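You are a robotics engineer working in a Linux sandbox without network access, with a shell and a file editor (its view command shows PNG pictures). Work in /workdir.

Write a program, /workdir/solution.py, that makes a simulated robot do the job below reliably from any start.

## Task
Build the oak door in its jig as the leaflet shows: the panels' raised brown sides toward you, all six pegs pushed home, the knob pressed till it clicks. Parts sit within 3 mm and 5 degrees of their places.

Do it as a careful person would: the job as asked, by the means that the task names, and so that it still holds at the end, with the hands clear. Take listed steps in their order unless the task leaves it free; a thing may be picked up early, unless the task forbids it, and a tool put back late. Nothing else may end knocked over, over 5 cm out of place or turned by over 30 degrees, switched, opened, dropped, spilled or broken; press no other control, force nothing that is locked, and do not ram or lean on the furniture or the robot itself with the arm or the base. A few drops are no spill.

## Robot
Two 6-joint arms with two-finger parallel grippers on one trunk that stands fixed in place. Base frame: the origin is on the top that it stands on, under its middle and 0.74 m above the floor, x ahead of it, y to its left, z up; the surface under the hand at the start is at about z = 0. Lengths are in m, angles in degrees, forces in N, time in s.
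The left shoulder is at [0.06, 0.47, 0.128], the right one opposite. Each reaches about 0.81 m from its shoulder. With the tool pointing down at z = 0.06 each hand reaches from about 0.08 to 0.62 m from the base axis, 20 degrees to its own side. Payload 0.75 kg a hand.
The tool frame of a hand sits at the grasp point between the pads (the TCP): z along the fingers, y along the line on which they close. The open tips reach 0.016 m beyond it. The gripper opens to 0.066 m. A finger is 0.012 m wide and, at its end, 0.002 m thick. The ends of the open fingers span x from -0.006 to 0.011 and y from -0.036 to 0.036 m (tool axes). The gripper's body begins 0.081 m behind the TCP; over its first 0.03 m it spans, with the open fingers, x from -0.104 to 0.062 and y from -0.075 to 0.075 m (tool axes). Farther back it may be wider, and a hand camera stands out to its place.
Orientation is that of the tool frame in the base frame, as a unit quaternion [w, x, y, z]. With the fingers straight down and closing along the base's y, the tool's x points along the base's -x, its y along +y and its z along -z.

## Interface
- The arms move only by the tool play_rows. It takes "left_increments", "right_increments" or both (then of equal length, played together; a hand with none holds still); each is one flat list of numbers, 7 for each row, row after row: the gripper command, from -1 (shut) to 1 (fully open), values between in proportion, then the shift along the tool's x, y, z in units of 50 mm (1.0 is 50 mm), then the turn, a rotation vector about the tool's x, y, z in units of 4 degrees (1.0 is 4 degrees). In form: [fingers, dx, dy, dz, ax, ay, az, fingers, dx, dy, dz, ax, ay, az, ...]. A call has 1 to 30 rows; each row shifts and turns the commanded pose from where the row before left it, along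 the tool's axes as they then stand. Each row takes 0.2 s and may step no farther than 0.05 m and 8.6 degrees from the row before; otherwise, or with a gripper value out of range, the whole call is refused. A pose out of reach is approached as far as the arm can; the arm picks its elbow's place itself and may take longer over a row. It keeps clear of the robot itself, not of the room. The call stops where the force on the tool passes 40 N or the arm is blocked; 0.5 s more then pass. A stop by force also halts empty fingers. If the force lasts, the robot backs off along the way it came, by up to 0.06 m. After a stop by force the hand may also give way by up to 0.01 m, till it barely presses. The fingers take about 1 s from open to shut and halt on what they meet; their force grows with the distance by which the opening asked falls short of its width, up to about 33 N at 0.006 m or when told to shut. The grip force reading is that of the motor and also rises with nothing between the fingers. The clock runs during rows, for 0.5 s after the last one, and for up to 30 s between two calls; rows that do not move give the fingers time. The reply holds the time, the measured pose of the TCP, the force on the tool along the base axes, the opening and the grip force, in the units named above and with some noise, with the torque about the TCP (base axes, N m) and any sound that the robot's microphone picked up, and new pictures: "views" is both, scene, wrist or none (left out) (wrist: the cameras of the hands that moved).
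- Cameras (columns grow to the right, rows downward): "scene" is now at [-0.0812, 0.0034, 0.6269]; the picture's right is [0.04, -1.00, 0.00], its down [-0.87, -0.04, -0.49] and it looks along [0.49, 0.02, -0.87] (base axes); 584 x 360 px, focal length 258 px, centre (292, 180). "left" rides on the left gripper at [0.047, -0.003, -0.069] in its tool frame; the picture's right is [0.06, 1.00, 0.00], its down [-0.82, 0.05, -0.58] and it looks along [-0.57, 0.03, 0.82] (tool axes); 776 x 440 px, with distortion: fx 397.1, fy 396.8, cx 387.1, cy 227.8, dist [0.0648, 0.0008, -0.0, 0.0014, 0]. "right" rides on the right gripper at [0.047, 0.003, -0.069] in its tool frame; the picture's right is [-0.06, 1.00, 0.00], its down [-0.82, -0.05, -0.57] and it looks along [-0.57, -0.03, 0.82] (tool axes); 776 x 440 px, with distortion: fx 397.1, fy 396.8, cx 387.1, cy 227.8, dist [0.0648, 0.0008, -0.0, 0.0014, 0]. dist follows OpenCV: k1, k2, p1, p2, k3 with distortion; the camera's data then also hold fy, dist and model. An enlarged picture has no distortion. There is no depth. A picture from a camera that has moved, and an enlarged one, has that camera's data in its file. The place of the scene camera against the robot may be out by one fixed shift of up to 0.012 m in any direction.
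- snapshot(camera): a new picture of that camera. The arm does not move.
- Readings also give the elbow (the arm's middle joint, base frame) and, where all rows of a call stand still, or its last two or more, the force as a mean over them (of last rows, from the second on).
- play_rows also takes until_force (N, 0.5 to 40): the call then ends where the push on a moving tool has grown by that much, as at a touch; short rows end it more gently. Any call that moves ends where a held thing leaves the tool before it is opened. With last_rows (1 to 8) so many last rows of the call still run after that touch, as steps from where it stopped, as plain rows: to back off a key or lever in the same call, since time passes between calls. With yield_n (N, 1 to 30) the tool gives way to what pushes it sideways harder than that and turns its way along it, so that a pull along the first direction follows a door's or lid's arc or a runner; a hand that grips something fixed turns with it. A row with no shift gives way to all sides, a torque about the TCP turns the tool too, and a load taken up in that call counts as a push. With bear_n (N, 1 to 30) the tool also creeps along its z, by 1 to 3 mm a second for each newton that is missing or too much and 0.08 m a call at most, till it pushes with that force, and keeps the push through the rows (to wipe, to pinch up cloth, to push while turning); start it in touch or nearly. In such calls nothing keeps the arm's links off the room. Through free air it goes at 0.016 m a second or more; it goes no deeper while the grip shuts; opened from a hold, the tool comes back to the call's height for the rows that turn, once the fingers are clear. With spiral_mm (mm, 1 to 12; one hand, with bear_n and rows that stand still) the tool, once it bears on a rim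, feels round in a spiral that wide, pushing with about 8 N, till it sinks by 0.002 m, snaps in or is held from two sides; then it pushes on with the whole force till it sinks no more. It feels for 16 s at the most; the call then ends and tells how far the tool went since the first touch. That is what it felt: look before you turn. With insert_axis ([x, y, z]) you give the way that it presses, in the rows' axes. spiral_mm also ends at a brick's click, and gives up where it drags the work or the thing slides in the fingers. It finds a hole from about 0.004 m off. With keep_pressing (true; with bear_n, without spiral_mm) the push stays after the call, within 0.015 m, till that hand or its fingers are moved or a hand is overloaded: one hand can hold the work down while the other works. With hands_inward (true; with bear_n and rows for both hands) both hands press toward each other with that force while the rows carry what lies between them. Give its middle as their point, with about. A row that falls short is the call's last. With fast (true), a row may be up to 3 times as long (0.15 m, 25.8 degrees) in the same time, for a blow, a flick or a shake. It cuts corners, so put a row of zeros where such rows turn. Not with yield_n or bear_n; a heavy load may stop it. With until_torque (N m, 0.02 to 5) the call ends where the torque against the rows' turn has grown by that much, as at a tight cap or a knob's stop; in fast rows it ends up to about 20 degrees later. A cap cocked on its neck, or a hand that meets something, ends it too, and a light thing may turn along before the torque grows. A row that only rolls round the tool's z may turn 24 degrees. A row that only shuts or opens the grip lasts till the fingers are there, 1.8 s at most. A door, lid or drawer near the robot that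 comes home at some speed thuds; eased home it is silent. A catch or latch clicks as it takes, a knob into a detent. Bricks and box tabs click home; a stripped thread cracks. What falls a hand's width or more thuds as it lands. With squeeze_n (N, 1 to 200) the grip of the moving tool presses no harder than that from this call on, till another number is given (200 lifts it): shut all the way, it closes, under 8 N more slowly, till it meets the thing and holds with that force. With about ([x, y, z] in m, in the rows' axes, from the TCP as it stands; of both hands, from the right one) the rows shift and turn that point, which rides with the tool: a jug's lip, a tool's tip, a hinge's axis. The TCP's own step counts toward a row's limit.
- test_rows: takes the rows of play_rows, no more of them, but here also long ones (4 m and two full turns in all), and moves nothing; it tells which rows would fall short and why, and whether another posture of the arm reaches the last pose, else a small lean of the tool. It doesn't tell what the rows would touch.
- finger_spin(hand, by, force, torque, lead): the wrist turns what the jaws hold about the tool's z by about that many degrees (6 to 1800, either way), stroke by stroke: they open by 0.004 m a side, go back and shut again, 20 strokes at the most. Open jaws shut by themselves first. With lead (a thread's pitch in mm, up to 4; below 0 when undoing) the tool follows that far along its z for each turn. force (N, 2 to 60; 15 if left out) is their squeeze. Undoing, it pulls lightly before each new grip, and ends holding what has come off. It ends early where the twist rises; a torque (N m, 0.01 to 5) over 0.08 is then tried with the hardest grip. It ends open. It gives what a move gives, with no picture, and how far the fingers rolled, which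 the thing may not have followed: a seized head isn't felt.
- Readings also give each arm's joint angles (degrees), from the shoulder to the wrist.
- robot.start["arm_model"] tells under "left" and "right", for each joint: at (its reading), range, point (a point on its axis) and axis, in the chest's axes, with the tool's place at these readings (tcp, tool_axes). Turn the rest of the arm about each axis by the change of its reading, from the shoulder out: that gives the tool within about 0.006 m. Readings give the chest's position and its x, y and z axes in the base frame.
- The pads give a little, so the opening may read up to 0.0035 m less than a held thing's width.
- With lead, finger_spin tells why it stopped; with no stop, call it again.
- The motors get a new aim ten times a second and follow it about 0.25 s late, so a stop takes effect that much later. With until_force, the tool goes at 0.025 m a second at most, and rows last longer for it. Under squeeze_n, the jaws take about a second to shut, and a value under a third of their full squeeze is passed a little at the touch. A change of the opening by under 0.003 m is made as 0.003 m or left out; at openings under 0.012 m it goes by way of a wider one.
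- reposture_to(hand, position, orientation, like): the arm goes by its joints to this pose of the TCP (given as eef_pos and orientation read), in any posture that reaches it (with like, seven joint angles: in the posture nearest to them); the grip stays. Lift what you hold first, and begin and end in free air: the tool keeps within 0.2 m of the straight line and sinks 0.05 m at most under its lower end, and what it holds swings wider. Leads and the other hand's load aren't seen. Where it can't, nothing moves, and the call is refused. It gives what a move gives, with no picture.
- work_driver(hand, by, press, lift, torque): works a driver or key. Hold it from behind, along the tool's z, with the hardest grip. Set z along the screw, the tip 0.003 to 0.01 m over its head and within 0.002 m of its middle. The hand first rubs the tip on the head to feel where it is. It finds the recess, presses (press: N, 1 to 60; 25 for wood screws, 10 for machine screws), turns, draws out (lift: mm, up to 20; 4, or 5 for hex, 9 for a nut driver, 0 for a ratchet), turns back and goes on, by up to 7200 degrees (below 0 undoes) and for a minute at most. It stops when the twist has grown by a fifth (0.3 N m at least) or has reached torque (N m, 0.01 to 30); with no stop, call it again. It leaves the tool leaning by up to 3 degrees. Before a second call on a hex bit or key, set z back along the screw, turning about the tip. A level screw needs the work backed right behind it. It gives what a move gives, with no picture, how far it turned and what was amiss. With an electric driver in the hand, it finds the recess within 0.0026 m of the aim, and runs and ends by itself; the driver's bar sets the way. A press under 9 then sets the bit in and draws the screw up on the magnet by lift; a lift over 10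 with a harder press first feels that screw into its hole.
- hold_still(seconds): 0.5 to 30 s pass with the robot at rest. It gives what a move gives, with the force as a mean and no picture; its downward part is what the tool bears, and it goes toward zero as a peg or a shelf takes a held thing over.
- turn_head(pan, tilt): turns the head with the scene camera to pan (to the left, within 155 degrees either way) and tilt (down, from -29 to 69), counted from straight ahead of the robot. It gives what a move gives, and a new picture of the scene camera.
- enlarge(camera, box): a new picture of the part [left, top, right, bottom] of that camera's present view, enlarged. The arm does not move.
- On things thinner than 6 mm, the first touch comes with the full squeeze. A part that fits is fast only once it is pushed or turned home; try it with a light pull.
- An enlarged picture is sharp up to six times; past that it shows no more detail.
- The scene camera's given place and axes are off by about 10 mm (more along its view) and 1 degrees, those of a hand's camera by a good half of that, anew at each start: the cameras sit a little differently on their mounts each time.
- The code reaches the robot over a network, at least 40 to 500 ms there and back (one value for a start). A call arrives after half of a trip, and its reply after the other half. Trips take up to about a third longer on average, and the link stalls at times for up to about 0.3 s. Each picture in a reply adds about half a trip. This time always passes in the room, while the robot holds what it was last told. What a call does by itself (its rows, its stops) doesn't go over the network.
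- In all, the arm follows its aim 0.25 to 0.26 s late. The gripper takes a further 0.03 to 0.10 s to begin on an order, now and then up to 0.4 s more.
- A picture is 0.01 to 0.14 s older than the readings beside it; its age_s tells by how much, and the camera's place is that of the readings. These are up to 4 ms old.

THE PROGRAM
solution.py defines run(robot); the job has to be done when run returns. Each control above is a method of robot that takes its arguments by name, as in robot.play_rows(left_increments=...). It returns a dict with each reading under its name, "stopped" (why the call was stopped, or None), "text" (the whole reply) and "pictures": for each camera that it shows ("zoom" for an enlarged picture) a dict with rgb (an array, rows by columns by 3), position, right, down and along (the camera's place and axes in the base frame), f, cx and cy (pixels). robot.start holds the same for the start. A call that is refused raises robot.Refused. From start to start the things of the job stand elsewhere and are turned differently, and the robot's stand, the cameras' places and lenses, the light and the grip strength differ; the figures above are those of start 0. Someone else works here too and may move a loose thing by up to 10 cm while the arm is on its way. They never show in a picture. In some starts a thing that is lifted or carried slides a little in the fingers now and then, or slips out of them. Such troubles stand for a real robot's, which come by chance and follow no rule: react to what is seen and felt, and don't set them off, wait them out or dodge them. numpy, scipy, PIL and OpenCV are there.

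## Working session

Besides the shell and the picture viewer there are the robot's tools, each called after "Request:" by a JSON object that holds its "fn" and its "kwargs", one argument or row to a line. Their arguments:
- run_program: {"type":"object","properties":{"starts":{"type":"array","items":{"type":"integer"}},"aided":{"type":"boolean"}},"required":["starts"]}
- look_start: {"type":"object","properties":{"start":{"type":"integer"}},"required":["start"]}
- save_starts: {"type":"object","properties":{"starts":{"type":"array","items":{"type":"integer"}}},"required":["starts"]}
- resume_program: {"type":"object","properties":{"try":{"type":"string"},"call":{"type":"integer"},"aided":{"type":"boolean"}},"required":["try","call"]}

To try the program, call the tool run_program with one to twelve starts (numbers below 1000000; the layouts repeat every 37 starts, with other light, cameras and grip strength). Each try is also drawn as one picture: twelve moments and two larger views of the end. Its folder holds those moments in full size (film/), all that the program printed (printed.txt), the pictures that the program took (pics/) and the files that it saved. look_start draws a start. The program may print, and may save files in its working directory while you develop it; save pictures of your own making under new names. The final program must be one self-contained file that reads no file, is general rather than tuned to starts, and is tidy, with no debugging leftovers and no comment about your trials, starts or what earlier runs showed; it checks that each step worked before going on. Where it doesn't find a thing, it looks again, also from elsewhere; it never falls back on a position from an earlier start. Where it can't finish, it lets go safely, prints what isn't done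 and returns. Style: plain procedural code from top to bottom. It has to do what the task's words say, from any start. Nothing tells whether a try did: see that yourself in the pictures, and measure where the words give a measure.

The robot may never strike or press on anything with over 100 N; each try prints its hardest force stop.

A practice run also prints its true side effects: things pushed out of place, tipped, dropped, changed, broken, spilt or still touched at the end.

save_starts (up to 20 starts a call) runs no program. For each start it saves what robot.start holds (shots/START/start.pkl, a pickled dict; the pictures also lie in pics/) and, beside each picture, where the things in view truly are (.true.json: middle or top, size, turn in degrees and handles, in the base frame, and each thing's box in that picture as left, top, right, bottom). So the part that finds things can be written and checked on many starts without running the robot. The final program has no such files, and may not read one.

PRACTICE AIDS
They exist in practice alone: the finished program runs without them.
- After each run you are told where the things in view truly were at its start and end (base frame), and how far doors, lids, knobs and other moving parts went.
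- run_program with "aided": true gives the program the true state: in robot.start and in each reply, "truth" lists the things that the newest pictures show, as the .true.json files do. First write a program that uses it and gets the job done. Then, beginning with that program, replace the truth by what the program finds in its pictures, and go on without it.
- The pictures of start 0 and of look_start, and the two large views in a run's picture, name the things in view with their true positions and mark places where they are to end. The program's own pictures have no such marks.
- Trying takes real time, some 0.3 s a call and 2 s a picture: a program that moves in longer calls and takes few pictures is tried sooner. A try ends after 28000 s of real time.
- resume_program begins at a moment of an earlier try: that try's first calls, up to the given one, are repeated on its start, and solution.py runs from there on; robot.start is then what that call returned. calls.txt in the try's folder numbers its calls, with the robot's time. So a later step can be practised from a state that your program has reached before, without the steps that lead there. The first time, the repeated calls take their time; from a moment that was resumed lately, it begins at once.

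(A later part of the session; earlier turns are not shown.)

```bash
cd /workdir && wc -l src/*.py dev/*.py
```

```text
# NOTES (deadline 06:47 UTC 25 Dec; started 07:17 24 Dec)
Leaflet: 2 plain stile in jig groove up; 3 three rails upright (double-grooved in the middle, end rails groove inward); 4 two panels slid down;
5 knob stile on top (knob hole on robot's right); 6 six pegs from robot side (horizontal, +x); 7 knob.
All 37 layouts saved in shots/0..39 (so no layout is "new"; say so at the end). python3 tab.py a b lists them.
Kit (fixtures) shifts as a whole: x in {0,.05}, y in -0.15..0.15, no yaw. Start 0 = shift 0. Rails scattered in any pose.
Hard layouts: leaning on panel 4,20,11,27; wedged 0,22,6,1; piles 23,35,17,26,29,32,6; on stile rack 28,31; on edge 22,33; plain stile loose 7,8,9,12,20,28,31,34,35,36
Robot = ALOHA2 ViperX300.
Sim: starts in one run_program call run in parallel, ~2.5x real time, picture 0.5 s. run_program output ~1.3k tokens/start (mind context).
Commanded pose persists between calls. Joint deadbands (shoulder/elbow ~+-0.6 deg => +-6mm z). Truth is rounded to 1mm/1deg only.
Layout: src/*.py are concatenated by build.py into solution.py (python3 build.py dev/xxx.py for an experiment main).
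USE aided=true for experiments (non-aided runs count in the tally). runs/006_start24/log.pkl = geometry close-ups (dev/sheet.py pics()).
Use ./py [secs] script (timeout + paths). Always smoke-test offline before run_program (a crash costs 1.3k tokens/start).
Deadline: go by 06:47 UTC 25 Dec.
    74 src/a_geom.py
   107 src/b_kin.py
    74 src/c_shapes.py
   102 src/d_kit.py
   247 src/e_fit.py
    86 src/f_body.py
   115 src/g_plan.py
   212 src/h_move.py
   204 src/i_see.py
   115 src/j_survey.py
   263 src/k_seek.py
   267 src/l_grip.py
   189 src/m_take.py
   118 src/n_seat.py
   112 src/o_door.py
    22 dev/arm1.py
    28 dev/arm2.py
    35 dev/collect1.py
    62 dev/collect2.py
    50 dev/collect3.py
    34 dev/collect4.py
     9 dev/draw.py
    31 dev/exp1.py
    43 dev/exp2.py
    14 dev/fing.py
    31 dev/fing2.py
    31 dev/geo1.py
    49 dev/geo2.py
     6 dev/geo3.py
    16 dev/geo4.py
    14 dev/jstat.py
    40 dev/loc2.py
    12 dev/mock0.py
    55 dev/mock1.py
     6 dev/off.py
    43 dev/pgeo.py
    10 dev/rel.py
     4 dev/resume.py
    24 dev/selfc.py
    16 dev/sheet.py
    47 dev/simple.py
     6 dev/snaps.py
    52 dev/util.py
  3075 total
```

```bash
cd /workdir && cat src/a_geom.py src/b_kin.py src/c_shapes.py
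```

```text
import itertools
import math
from types import SimpleNamespace as Record

import cv2
import numpy as np
from scipy.spatial import ConvexHull
from scipy.spatial.transform import Rotation

MM = 0.001
DEG = math.pi / 180
EX, EY, EZ = np.eye(3)


# ---------------------------------------------------------------- poses (4 x 4 matrices)

def pose(position=(0, 0, 0), rotation=None):
    T = np.eye(4)
    T[:3, 3] = position
    if rotation is not None:
        T[:3, :3] = rotation
    return T


def rot(vector):
    return cv2.Rodrigues(np.asarray(vector, float).reshape(3, 1))[0]


def rotvec(R):
    return Rotation.from_matrix(R[:3, :3]).as_rotvec()


def inv(T):
    return pose(-T[:3, :3].T @ T[:3, 3], T[:3, :3].T)


def apply(T, points):
    return np.asarray(points, float) @ T[:3, :3].T + T[:3, 3]


def unit(v):
    v = np.asarray(v, float)
    return v / (np.linalg.norm(v, axis=-1, keepdims=True) + 1e-12)


def norm(v):
    return float(np.linalg.norm(v))


def frame(position, y, z):
    """The pose with this z axis and its y axis as near to y as can be."""
    z = unit(z)
    x = unit(np.cross(y, z))
    return pose(position, np.column_stack([x, np.cross(z, x), z]))


def shifted(T, shift):
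    return pose(T[:3, 3] + shift, T[:3, :3])


def nudged(T, step):
    """T shifted by step[:3] and turned about its own origin by step[3:], in outer axes."""
    return pose(T[:3, 3] + step[:3], rot(step[3:]) @ T[:3, :3])


def gap(A, B):
    """The step for which nudged(A, step) is B."""
    return np.r_[B[:3, 3] - A[:3, 3], rotvec(B[:3, :3] @ A[:3, :3].T)]


def turned_about(T, point, vector):
    R = rot(vector)
    return pose(point + R @ (T[:3, 3] - point), R @ T[:3, :3])


# ---------------------------------------------------------------- arm kinematics
# Joints: waist, shoulder, elbow, forearm roll, wrist pitch, wrist roll (radians, signs as on the right arm).

HANDS = ("left", "right")
OTHER = {"left": "right", "right": "left"}
SHOULDER = {"left": np.array([0.06, 0.47, 0.128]), "right": np.array([0.06, -0.47, 0.128])}
MIRROR = {"left": np.array([-1, 1, 1, -1, 1, -1]), "right": np.ones(6)}
UPPER_ARM, UPPER_BEND = math.hypot(0.3, 0.05955), math.atan2(0.05955, 0.3)
FOREARM, HAND_LENGTH = 0.3, 0.1998
JOINT_LOW = np.array([-140, -75, 20, -172, 11, -172]) * DEG
JOINT_HIGH = np.array([140, 68, 165, 172, 123, 172]) * DEG


def rot_y(a):
    c, s = math.cos(a), math.sin(a)
    return np.array([[c, 0, s], [0, 1, 0], [-s, 0, c]])


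def rot_z(a):
    c, s = math.cos(a), math.sin(a)
    return np.array([[c, -s, 0], [s, c, 0], [0, 0, 1]])


def build_of(hand):
    """An arm as it is built: the pose of its shoulder, and what each joint truly has beyond its reading."""
    return Record(base=pose(SHOULDER[hand]), offset=np.zeros(6))


IDEAL = {hand: build_of(hand) for hand in HANDS}


def chain(build, q):
    """The tool pose, and a point on and the direction of each joint's axis."""
    q = q + build.offset
    shoulder, waist = build.base[:3, 3], build.base[:3, :3] @ rot_z(q[0])
    elbow = shoulder + waist @ rot_y(q[1] + UPPER_BEND)[:, 2] * UPPER_ARM
    fore = waist @ rot_y(q[1] + q[2]) @ rot_z(q[3])
    wrist = elbow + fore[:, 2] * FOREARM
    tool = fore @ rot_y(q[4]) @ rot_z(q[5])
    points = np.array([shoulder, shoulder, elbow, wrist, wrist, wrist])
    axes = np.array([waist[:, 2], waist[:, 1], waist[:, 1], fore[:, 2], fore[:, 1], tool[:, 2]])
    return pose(wrist + tool[:, 2] * HAND_LENGTH, tool), points, axes


def forward(build, q):
    return chain(build, q)[0]


def joint_rates(build, q, point=None):
    """How the point (the tool's own if none is given) shifts, and the tool turns, with each joint."""
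    T, points, axes = chain(build, q)
    return np.vstack([np.cross(axes, (T[:3, 3] if point is None else point) - points).T, axes.T])


def wrap(a):
    return (a + math.pi) % (2 * math.pi) - math.pi


def posture(build, T, margin=0.0):
    """The readings, elbow up, at which the tool is at T and the joints keep the margin from their ends; or None."""
    T = inv(build.base) @ T
    w = T[:3, 3] - T[:3, 2] * HAND_LENGTH
    span = norm(w)
    if not 0.05 < span < UPPER_ARM + FOREARM:
        return None
    lean = math.atan2(math.hypot(w[0], w[1]), w[2])
    upper = lean - math.acos((UPPER_ARM ** 2 + span ** 2 - FOREARM ** 2) / (2 * UPPER_ARM * span))
    fore = lean + math.acos((FOREARM ** 2 + span ** 2 - UPPER_ARM ** 2) / (2 * FOREARM * span))
    waist, shoulder = math.atan2(w[1], w[0]), upper - UPPER_BEND
    M = (rot_z(waist) @ rot_y(fore)).T @ T[:3, :3]
    q = wrap(np.array([waist, shoulder, fore - shoulder, math.atan2(M[1, 2], M[0, 2]),
                       math.acos(min(1.0, max(-1.0, M[2, 2]))), math.atan2(M[2, 1], -M[2, 0])]) - build.offset)
    return q if joint_room(q) >= margin else None


def joint_room(q):
    return min((q - JOINT_LOW).min(), (JOINT_HIGH - q).min())


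def weight_torques(build, q, load=0.0):
    """The torque of the arm's own weight, and of a load at the tool, about each joint."""
    T, points, axes = chain(build, q)
    torques = np.zeros(6)
    for last, middle, mass in ((2, (points[1] + points[2]) / 2, 0.8), (3, 0.6 * points[2] + 0.4 * points[3], 0.75),
                               (6, apply(T, (-0.012, 0, -0.125)), 0.85), (6, T[:3, 3], load)):
        lever = middle - points[:last]
        torques[:last] += 9.81 * mass * (lever[:, 0] * axes[:last, 1] - lever[:, 1] * axes[:last, 0])
    return torques


def read_pose(reply, hand):
    w, x, y, z = reply[hand + "_orientation"]
    return pose(reply[hand + "_eef_pos"], Rotation.from_quat([x, y, z, w]).as_matrix())


def read_joints(reply, hand):
    """The joint readings, sharpened with the more finely read places of the tool and the elbow."""
    q = np.delete(np.array(reply[hand + "_joint angles"], float), 2) * DEG * MIRROR[hand]
    T, points, axes = chain(IDEAL[hand], q)
    elbow = np.zeros((3, 6))
    elbow[:, :2] = np.cross(axes[:2], points[2] - points[:2]).T
    weight = np.r_[[1 / 0.0001] * 3, [1 / 0.001] * 3, [1 / 0.0003] * 3, [1 / 0.0006] * 6]
    A = np.vstack([joint_rates(IDEAL[hand], q), elbow, np.eye(6)])
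    b = np.r_[gap(T, read_pose(reply, hand)), np.array(reply[hand + "_elbow"]) - points[2], np.zeros(6)]
    return q + np.linalg.lstsq(A * weight[:, None], b * weight, rcond=None)[0]


# ---------------------------------------------------------------- shapes (given in mm, kept in m)
# A shape is a union of convex solids, with points sampled along their edges and round their holes.

TABLE, PINE, BOARD, OAK, BURL, WALNUT, BRASS, BLACK, HOLE, PAPER = range(10)
COLOUR = np.log([[104, 130, 104], [240, 208, 146], [205, 156, 96], [244, 216, 208], [206, 138, 100],
                 [104, 66, 48], [214, 146, 70], [42, 42, 42], [84, 62, 52], [250, 250, 245]])


def solid(corners, material):
    corners = np.array(corners, float) * MM
    planes = []
    for plane in ConvexHull(corners).equations:
        if all(np.abs(plane - p).max() > 1e-6 for p in planes):
            planes.append(plane)
    planes = np.array(planes)
    middle = (corners.min(0) + corners.max(0)) / 2
    return Record(corners=corners, normals=planes[:, :3], offsets=-planes[:, 3], material=material,
                  middle=middle, radius=np.linalg.norm(corners - middle, axis=1).max())


def corners_of(*sides):
    return list(itertools.product(*sides))


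def box(xs, ys, zs, material):
    return solid(corners_of(xs, ys, zs), material)


def about(middle, half):
    return middle - half, middle + half


def turned_solid(profile, material, sides=16):
    """A convex solid round the x axis, from pairs of x and radius."""
    angles = (np.arange(sides) + 0.5) * 2 * math.pi / sides
    grow = 1 + 0.5 * (1 - math.cos(math.pi / sides))
    return solid([(x, r * grow * math.cos(a), r * grow * math.sin(a)) for x, r in profile for a in angles], material)


def solid_edges(s):
    on = np.abs(s.corners @ s.normals.T - s.offsets) < 1e-6
    for i, j in itertools.combinations(range(len(s.normals)), 2):
        shared = s.corners[on[:, i] & on[:, j]]
        if len(shared) >= 2:
            along = shared @ np.cross(s.normals[i], s.normals[j])
            if np.ptp(along) > 1e-7:
                yield shared[along.argmin()], shared[along.argmax()], s.normals[i], s.normals[j]


def spread(count):
    """For evenly spaced samples, how many spacings each stands for when the finer ones are left out."""
    index = np.arange(count) - count // 2
    return np.where(index == 0, 4 * count, index & -index)


def shape(solids, holes=()):
    """holes: (y, z, radius, x of the face), bored along x."""
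    rows = []
    for s in solids:
        for a, b, first, second in solid_edges(s):
            count = max(1, int(norm(b - a) / MM))
            for t, worth in zip((np.arange(count) + 0.5) / count, spread(count)):
                rows.append(np.r_[a + t * (b - a), unit(b - a), first, second, worth * norm(b - a) / count, 0])
    for y, z, radius, x in holes:
        for angle, worth in zip(np.arange(32) * math.pi / 16, spread(32)):
            out = np.array([0, math.cos(angle), math.sin(angle)])
            rows.append(np.r_[(np.array([x, y, z]) + radius * out) * MM, np.cross(EX, out), np.sign(x) * EX, -out,
                              max(worth, 2) * radius * MM * math.pi / 8, 1])
    rows = np.array(rows)
    corners = np.vstack([s.corners for s in solids])
    return Record(solids=solids, points=rows[:, :3], tangents=rows[:, 3:6], first=rows[:, 6:9], second=rows[:, 9:12],
                  spacing=rows[:, 12], is_hole=rows[:, 13] > 0, low=corners.min(0), high=corners.max(0))
```

```bash
cd /workdir && cat src/d_kit.py src/e_fit.py
```

```text
# ---------------------------------------------------------------- the kit
# Fixtures are given in the jig's axes: origin on the table under its middle, x away from the robot, y along it.
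# A part's axes are those that it has in the finished door, with the origin at its middle.

RAIL_PITCH = 157.5 * MM
BAYS = (-RAIL_PITCH / 2, RAIL_PITCH / 2)


def jig_block(xs, ys):
    top = corners_of((xs[0] + 3, xs[1] - 3), (ys[0] + 3, ys[1] - 3), [44])
    return solid(corners_of(xs, ys, (12, 39.5)) + top, PINE)


def jig_shape():
    solids = [box((-50, 50), (-210, 210), (0, 12), BOARD)]
    for side in (-1, 1):
        solids += [jig_block(about(22 * s, 12), about(79 * side, 30)) for s in (-1, 1)]
        solids.append(jig_block((-20, 20), about(192.5 * side, 12)))
    return shape(solids)


def peg_rack_shape():
    solids = [box((0, 109), (-87.5, 87.5), (0, 6), PINE)]
    solids += [box((x, x + 19), (-87.5, 87.5), (6, 44), PINE) for x in (0, 90)]
    return shape(solids)


def stile_rack_shape():
    solids = [box((-12, 12), (-103, 103), (0, 6), PINE)]
    for y in (-115, 115):
        solids.append(box((-55, 55), about(y, 12), (0, 8), PINE))
        solids += [box(xs, about(y, 12), (8, 18), PINE) for xs in ((-55, -40), (-20, 20), (40, 55))]
    return shape(solids)


def stand_shape():
    solids = [box(xs, (-105, 105), (0, 34), PINE) for xs in ((-105, -89.2), (-80.8, -65))]
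    solids += [box((-89.2, -80.8), ys, (0, 34), PINE) for ys in ((-105, -89.5), (-60.5, -14.5), (14.5, 60.5), (89.5, 105))]
    solids += [box(xs, (-30, 30), (0, 6), PINE) for xs in ((-65, -16), (16, 59))]
    for x in (0, 75):
        solids.append(box(about(x, 16), (-80, 80), (0, 9), PINE))
        for side in (-1, 1):
            solids.append(box(about(x, 16), (65.3 * side, 80 * side), (9, 50), PINE))
            solids.append(box(about(x + 10 * side, 6), (-57.5, 57.5), (9, 18), PINE))
            solids += [box(about(x + 10 * s, 6), (57.5 * side, 65.3 * side), (9, 50), PINE) for s in (-1, 1)]
    return shape(solids)


def stile_shape(up, knob_at=None):
    """up is 1 where the groove opens upward and -1 where it opens downward."""
    solids = [box(xs, (-180, 180), (-22.5, 22.5), OAK) for xs in ((-9.5, -3.8), (3.8, 9.5))]
    solids.append(box((-3.8, 3.8), (-180, 180), (-22.5 * up, -7.5 * up), OAK))
    for side in (-1, 1):
        solids.append(box((-3.8, 3.8), (171.4 * side, 180 * side), (-7.5 * up, 22.5 * up), OAK))
        solids.append(box((-3.8, 3.8), (13.9 * side, 143.6 * side), (-7.5 * up, 13.5 * up), OAK))
    holes = [(y, 5.5 * up, 4.2) for y in (-157.5, 0, 157.5)] + ([] if knob_at is None else [(knob_at, 2.5, 4.2)])
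    return shape(solids, [hole + (x,) for hole in holes for x in (-9.5, 9.5)])


def rail_shape(grooves):
    """grooves: the sides (-1, 1) along y that have one."""
    solids = [box(xs, (-22.5, 22.5), (-62.5, 62.5), OAK) for xs in ((-9.5, -3.8), (3.8, 9.5))]
    solids.append(box((-3.8, 3.8), [side * (13.5 if side in grooves else 22.5) for side in (-1, 1)], (-62.5, 62.5), OAK))
    for end in (-1, 1):
        solids.append(solid(corners_of((-3.5, 3.5), (-13.5, 13.5), (62.5 * end, 86.5 * end))
                            + corners_of((-1.9, 1.9), (-11.2, 11.2), [90.5 * end]), OAK))
    return shape(solids, [(0, z, 4.4, x) for z in (-79.5, 79.5) for x in (-3.5, 3.5)])


def panel_shape():
    return shape([solid(corners_of((-3.2, 3.2), (-64, 64), (-67.5, 67.5)) + corners_of((-2, 2), (-62.7, 62.7), (-70.5, 70.5)), BURL),
                  solid(corners_of([-3.2], (-54.5, 54.5), (-61, 61)) + corners_of([-7.5], (-38.5, 38.5), (-45, 45)), BURL),
                  box((-9, -7.5), (-38.3, 38.3), (-44.8, 44.8), BURL), box((3.2, 5.1), (-54, 54), (-60.4, 60.4), OAK)])


def peg_shape():
    """The origin is where the head meets the shank."""
    return shape([turned_solid([(-18, 5.8), (-16.7, 7.1), (-15.5, 7.5), (0, 7.5)], WALNUT),
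                  turned_solid([(0, 3.9), (20, 3.9), (24, 2)], WALNUT, 16)])


def knob_shape():
    head = [(-26, 3), (-25.4, 7.5), (-24.2, 10.8), (-22.6, 12.5), (-20.8, 13.1), (-14.8, 13.1), (-8.8, 7.3)]
    return shape([turned_solid(head, BRASS), turned_solid([(-8.8, 7.3), (-6, 7.3)], BRASS),
                  turned_solid([(-6, 7.3), (-1, 9), (0, 9)], BRASS), turned_solid([(0, 3.9), (11, 3.9)], BRASS)])


def leaflet_shape():
    """A tent of card, in slices so that boxes round them fit it closely."""
    def level(z):
        return corners_of(about(0, 96.5 - 95 * z / 265), (-210, 210), [z])
    return shape([solid(level(z) + level(z + 53), PAPER) for z in range(0, 265, 53)])


FIXTURES = {"jig": (jig_shape(), (0, 0, 0)), "peg rack": (peg_rack_shape(), (-0.075, 0.335, 0)),
            "stile rack": (stile_rack_shape(), (0.13, 0.19, 0)), "stand": (stand_shape(), (0.01, -0.33, 0))}
PEG_HOMES = [(-0.075, 0.2675 + 0.045 * i) for i in range(4)] + [(0.015, 0.2675 + 0.045 * i) for i in range(2)]
PLAIN_STILE, KNOB_STILE = stile_shape(1), stile_shape(-1, -80)
RAILS = {grooves: rail_shape(grooves) for grooves in ((), (-1,), (1,), (-1, 1))}
PANEL, PEG, KNOB, LEAFLET = panel_shape(), peg_shape(), knob_shape(), leaflet_shape()


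# ---------------------------------------------------------------- fitting shapes to pictures
# A node is a pose that may ride on another node. A thing is a node with a shape; a view is a picture on a node.

def node(local, parent=None, **more):
    return Record(local=np.array(local), parent=parent, **more)


def thing(name, its_shape, local, parent=None):
    return node(local, parent, name=name, shape=its_shape)


def place(n):
    return n.local if n.parent is None else place(n.parent) @ n.local


def put(n, T):
    n.local = np.array(T) if n.parent is None else inv(place(n.parent)) @ T


def attach(n, parent):
    T = place(n)
    n.parent = parent
    put(n, T)


def rides_on(n, other):
    return n is not None and (n is other or rides_on(n.parent, other))


def camera_pose(picture):
    return frame(picture["position"], picture["down"], picture["along"])


def view_of(picture, camera, blockers=()):
    """blockers: the robot's parts as they stood for this picture."""
    image = cv2.GaussianBlur(np.asarray(picture["rgb"], np.float32), (0, 0), 0.6)
    return Record(image=image, camera=camera, f=picture["f"], centre=np.array([picture["cx"], picture["cy"]]) - 0.5,
                  size=np.array(image.shape[1::-1]), blockers=list(blockers))


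def project(view, points):
    """Pixels and depths."""
    p = apply(inv(place(view.camera)), points)
    return view.centre + view.f * p[..., :2] / np.maximum(p[..., 2:], 1e-4), p[..., 2]


def in_picture(view, pixels, depth, margin=2):
    return (depth > 0.015) & np.all((pixels >= margin) & (pixels <= view.size - 1 - margin), axis=-1)


def rays_through(view, pixels):
    return unit(np.column_stack([(pixels - view.centre) / view.f, np.ones(len(pixels))])) @ place(view.camera)[:3, :3].T


def cast(origin, rays, things):
    """What each ray meets first: its range, material, surface normal and the index of the thing (-1: the table)."""
    reach = np.where(rays[:, 2] < -1e-3, -origin[2] / np.minimum(rays[:, 2], -1e-3), 9.0)
    material, normal, owner = np.full(len(rays), TABLE), np.tile(EZ, (len(rays), 1)), np.full(len(rays), -1)
    for index, t in enumerate(things):
        T = place(t)
        o, d = (origin - T[:3, 3]) @ T[:3, :3], rays @ T[:3, :3]
        with np.errstate(divide="ignore", invalid="ignore"):
            a, b = (t.shape.low - o) / d, (t.shape.high - o) / d
            near = np.flatnonzero(np.maximum(np.minimum(a, b).max(1), 0) <= np.minimum(np.maximum(a, b).min(1), reach))
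        if not len(near):
            continue
        d = d[near]
        for s in t.shape.solids:
            facing, room = d @ s.normals.T, s.offsets - s.normals @ o
            ranges = room / np.where(np.abs(facing) < 1e-12, 1e-12, facing)
            entering = np.where(facing <= -1e-12, ranges, -np.inf)
            enter, leave = entering.max(1), np.where(facing > -1e-12, ranges, np.inf).min(1)
            hit = (enter < leave) & (enter > 0.012) & (enter < reach[near])
            if hit.any():
                k = near[hit]
                reach[k], material[k], owner[k] = enter[hit], s.material, index
                normal[k] = s.normals[entering[hit].argmax(1)] @ T[:3, :3].T
    return reach, material, normal, owner


def opponent(log_rgb):
    """Brightness and two colour differences, the latter weighed up since shadows leave them alone."""
    r, g, b = np.moveaxis(log_rgb, -1, 0)
    return np.stack([(r + g + b) / 3, 2.0 * (r - g), 1.5 * (g - b)], axis=-1)


def expected_colour(material, normal):
    return opponent(COLOUR[material] + np.log(0.68 + 0.32 * normal[:, 2:] * np.where(normal[:, 2:] > 0, 1, 0.5)))


def edge_samples(view, targets, things, step):
    """Points on the targets' edges that should show in the view, with the change of colour expected across each."""
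    eye = place(view.camera)[:3, 3]
    found = []
    for t in targets:
        T, s = place(t), t.shape
        own_eye = (eye - T[:3, 3]) @ T[:3, :3]
        sight = own_eye - s.points
        first, second = (sight * s.first).sum(1) > 0, (sight * s.second).sum(1) > 0
        smooth = (s.first * s.second).sum(1) > 0.87
        keep = np.where(s.is_hole, (unit(sight) * s.first).sum(1) > 0.3, np.where(smooth, first != second, first | second))
        k = np.flatnonzero(keep)
        points = apply(T, s.points[k])
        pixels, depth = project(view, points)
        along = (project(view, points + s.tangents[k] @ T[:3, :3].T * 1e-4)[0] - pixels) / 1e-4
        keep = in_picture(view, pixels, depth, 4) & (np.linalg.norm(along, axis=1) * s.spacing[k] >= step)
        k, points, pixels, along = k[keep], points[keep], pixels[keep], unit(along[keep])
        across = np.column_stack([-along[:, 1], along[:, 0]])
        inward = ((project(view, points + s.second[k] @ T[:3, :3].T * 1e-4)[0] - pixels) * across).sum(1) > 0
        found.append((np.full(len(k), next(i for i, u in enumerate(things) if u is t)), k, points, pixels, across,
                      np.where(s.is_hole[k], np.where(inward, 1, -1), 0),
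                      s.is_hole[k] & ((unit(sight[k]) * s.second[k]).sum(1) > 0.25)))
    owner, index, points, pixels, across, hole, lip = (np.concatenate(column) for column in zip(*found))
    rays = rays_through(view, np.vstack([pixels, pixels - 1.3 * across, pixels + 1.3 * across]))
    reach, material, normal, met = (a.reshape((3, len(points)) + a.shape[1:])
                                    for a in cast(eye, rays, things + view.blockers))
    material[1][hole < 0] = material[2][hole > 0] = HOLE
    change = expected_colour(material[2], normal[2]) - expected_colour(material[1], normal[1])
    crease = np.where(np.isin(material[1], (WALNUT, BRASS)), 0.45, 0.87)
    differs = (material[1] != material[2]) | ((normal[1] * normal[2]).sum(1) < crease)
    stepped = np.abs(((rays.reshape(3, -1, 3)[2] * reach[2][:, None] - rays.reshape(3, -1, 3)[1] * reach[1][:, None])
                      * normal[1]).sum(1)) > 3 * MM
    own = (met[1] == owner) | (met[2] == owner)
    behind_robot = ((material[1] == BLACK) & (met[1] != owner) & (reach[1] < reach[0] - 3 * MM)) | \
                   ((material[2] == BLACK) & (met[2] != owner) & (reach[2] < reach[0] - 3 * MM))
    keep = (reach[0] > np.linalg.norm(points - eye, axis=1) - 0.4 * MM) & (differs | stepped) & own & ~behind_robot
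    return Record(view=view, owner=owner[keep], index=index[keep], points=points[keep], pixels=pixels[keep],
                  across=across[keep], change=change[keep], faint=(~differs | lip | (norm_rows(change) < 0.1))[keep])


def norm_rows(a):
    return np.linalg.norm(a, axis=-1)


def edge_profiles(samples, reach):
    """How well the picture shows the expected edge at each whole pixel across it, and that edge's finer offset."""
    steps = np.arange(-reach - 3, reach + 4)
    along = samples.across[:, ::-1] * (1, -1)
    line = samples.pixels[:, None] + steps[None, :, None] * samples.across[:, None]
    colours = sum(cv2.remap(samples.view.image, (line + k * along[:, None]).astype(np.float32), None, cv2.INTER_LINEAR,
                            borderMode=cv2.BORDER_REPLICATE) for k in (-1.5, 0, 1.5)) / 3
    features = opponent(np.log(colours + 14))
    change = (features[:, 4:] + features[:, 3:-1] - features[:, 1:-3] - features[:, :-4]) / 2
    size = norm_rows(change)
    likeness = (change * unit(samples.change)[:, None]).sum(2) / (size + 1e-6)
    likeness = np.where(samples.faint[:, None], 0.6 * np.abs(change[..., 0]) / (size + 1e-6), np.clip(1.5 * likeness, 0, 1))
    slope = norm_rows(colours[:, 3:-1] - colours[:, 1:-3])
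    before, here, after = slope[:, :-2], slope[:, 1:-1], slope[:, 2:]
    peak = (here >= before) & (here > after)
    score = peak * (likeness * np.clip((size - 0.035) / (size + 0.07) * 1.3, 0, 1))[:, 1:-1]
    return score, steps[3:-3] + np.where(peak, 0.5 * (after - before) / np.maximum(2 * here - before - after, 1e-6), 0)


def edge_rates(samples, things, free):
    """Pixels that each sample moves across its edge for each unit of each free node's six own-axis motions."""
    C = place(samples.view.camera)
    p = apply(inv(C), samples.points)
    pull = np.column_stack([samples.across, -(samples.across * p[:, :2]).sum(1) / p[:, 2]]) * (samples.view.f / p[:, 2:])
    pull = pull @ C[:3, :3].T
    rates = np.zeros((len(p), 6 * len(free)))
    for i, (n, _) in enumerate(free):
        sign = np.array([rides_on(t, n) for t in things], float)[samples.owner] - rides_on(samples.view.camera, n)
        T = place(n)
        own = pull @ T[:3, :3] * sign[:, None]
        rates[:, 6 * i:6 * i + 6] = np.hstack([own, np.cross(apply(inv(T), samples.points), own)])
    return rates


def best_guess(score, rates, prior, reach):
    """The motion (in spreads of the prior) that lays most samples on edges, by an annealed random search."""
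    random = np.random.default_rng(0)
    leverage = ((rates @ np.linalg.inv(np.eye(len(prior)) + rates.T @ rates / 4)) * rates).sum(1)
    chance = np.minimum(leverage, 12 * leverage.mean()) + 0.25 * leverage.mean()
    pick = random.choice(len(score), 450, p=chance / chance.sum())
    gain = min(1.0, len(score) / 60)
    score, rates = score[pick], rates[pick].astype(np.float32)
    base = (np.arange(len(score)) * score.shape[1])[None]
    guesses = np.vstack([np.zeros(len(prior)), random.normal(size=(1400, len(prior))) * 1.2 - prior])
    for blur, kept in ((reach / 5, 150), (reach / 8, 80), (reach / 13, 40), (1.6, 15), (1.2, 1)):
        blur = max(blur, 1.2)
        offsets = np.arange(score.shape[1])
        kernel = np.exp(-0.5 * ((offsets[:, None] - offsets) / blur) ** 2).astype(np.float32)
        soft = (score.astype(np.float32) ** 3 @ kernel ** 3) ** (1 / 3)
        soft = soft - soft.mean(1, keepdims=True)
        soft[:, [0, -1]] = 0
        at = np.clip(np.rint(guesses.astype(np.float32) @ rates.T).astype(np.int32) + reach, 0, 2 * reach)
        merit = gain * soft.ravel()[base + at].mean(1) - 0.004 * ((guesses + prior) ** 2).sum(1)
        guesses = guesses[np.argsort(-merit)[:kept]]
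        if kept > 1:
            shake = np.linalg.cholesky(np.linalg.inv(4 * np.eye(len(prior)) + rates.T @ rates / len(rates) / (0.5 * blur) ** 2))
            children = np.repeat(guesses, 900 // kept, 0)
            guesses = np.vstack([guesses, children + random.normal(size=children.shape) @ shake.T])
    return guesses[0]


def settle_on_edges(score, offset, rates, prior, guess):
    """Robust least squares from the guess on. Gives the motion, its covariance and each sample's support."""
    for width in (2.0, 1.5, 1.1, 0.9, 0.8, 0.8):
        miss = offset - (rates @ guess)[:, None]
        pull = score * np.exp(-0.5 * (miss / width) ** 2)
        best = pull.argmax(1)
        rows = np.arange(len(best))
        weight = pull[rows, best]
        information = np.eye(len(prior)) + rates.T @ (rates * weight[:, None]) / 4
        guess = np.linalg.solve(information, rates.T @ (weight * offset[rows, best]) / 4 - prior)
    support = (score * (np.abs(offset - (rates @ guess)[:, None]) < 1.5)).max(1) > 0.25
    return guess, np.linalg.inv(information), support


def fit(views, targets, things, free, reaches=(24, 6), step=7, search=True):
    """Move the free nodes until the targets' edges lie on the pictures' edges.

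    free: pairs of a node and how far it may be off (three shifts and three turns in its own axes).
    Gives the share of each target's samples that found an edge, their number, and the free nodes' uncertainty."""
    spreads = np.concatenate([np.maximum(s, 1e-7) for _, s in free]) if free else np.zeros(0)
    moved = np.zeros(len(spreads))
    result = Record(share={t.name: 0.0 for t in targets}, count={t.name: 0 for t in targets}, overall=0.0, total=0,
                    covariance=np.diag(spreads ** 2), moved=moved.reshape(-1, 6))
    for reach in reaches:
        batches = [b for b in (edge_samples(v, targets, things, step) for v in views) if len(b.owner)]
        if not batches:
            return result
        score, offset = (np.vstack(a) for a in zip(*[edge_profiles(b, reach) for b in batches]))
        rates = np.vstack([edge_rates(b, things, free) for b in batches]) * spreads
        owner = np.concatenate([b.owner for b in batches])
        moving = np.abs(rates).sum(1) > 1e-3
        guess = np.zeros(len(spreads))
        if search and reach > 6 and moving.any():
            guess = best_guess(score[moving], rates[moving], moved, reach)
        guess, covariance, support = settle_on_edges(score, offset, rates, moved, guess)
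        moved = moved + guess
        for (n, _), motion in zip(free, (guess * spreads).reshape(-1, 6)):
            n.local = n.local @ pose(motion[:3], rot(motion[3:]))
    for i, t in enumerate(things):
        if t.name in result.count and (owner == i).any():
            result.share[t.name], result.count[t.name] = float(support[owner == i].mean()), int((owner == i).sum())
    result.overall, result.total = float(support.mean()), len(support)
    result.covariance = covariance * np.outer(spreads, spreads)
    result.moved = moved.reshape(-1, 6)
    return result


def slack(shift_mm, turn_deg):
    """How far a node may be off, from one or three values each."""
    return np.r_[np.broadcast_to(shift_mm, 3) * MM, np.broadcast_to(turn_deg, 3) * DEG]
```

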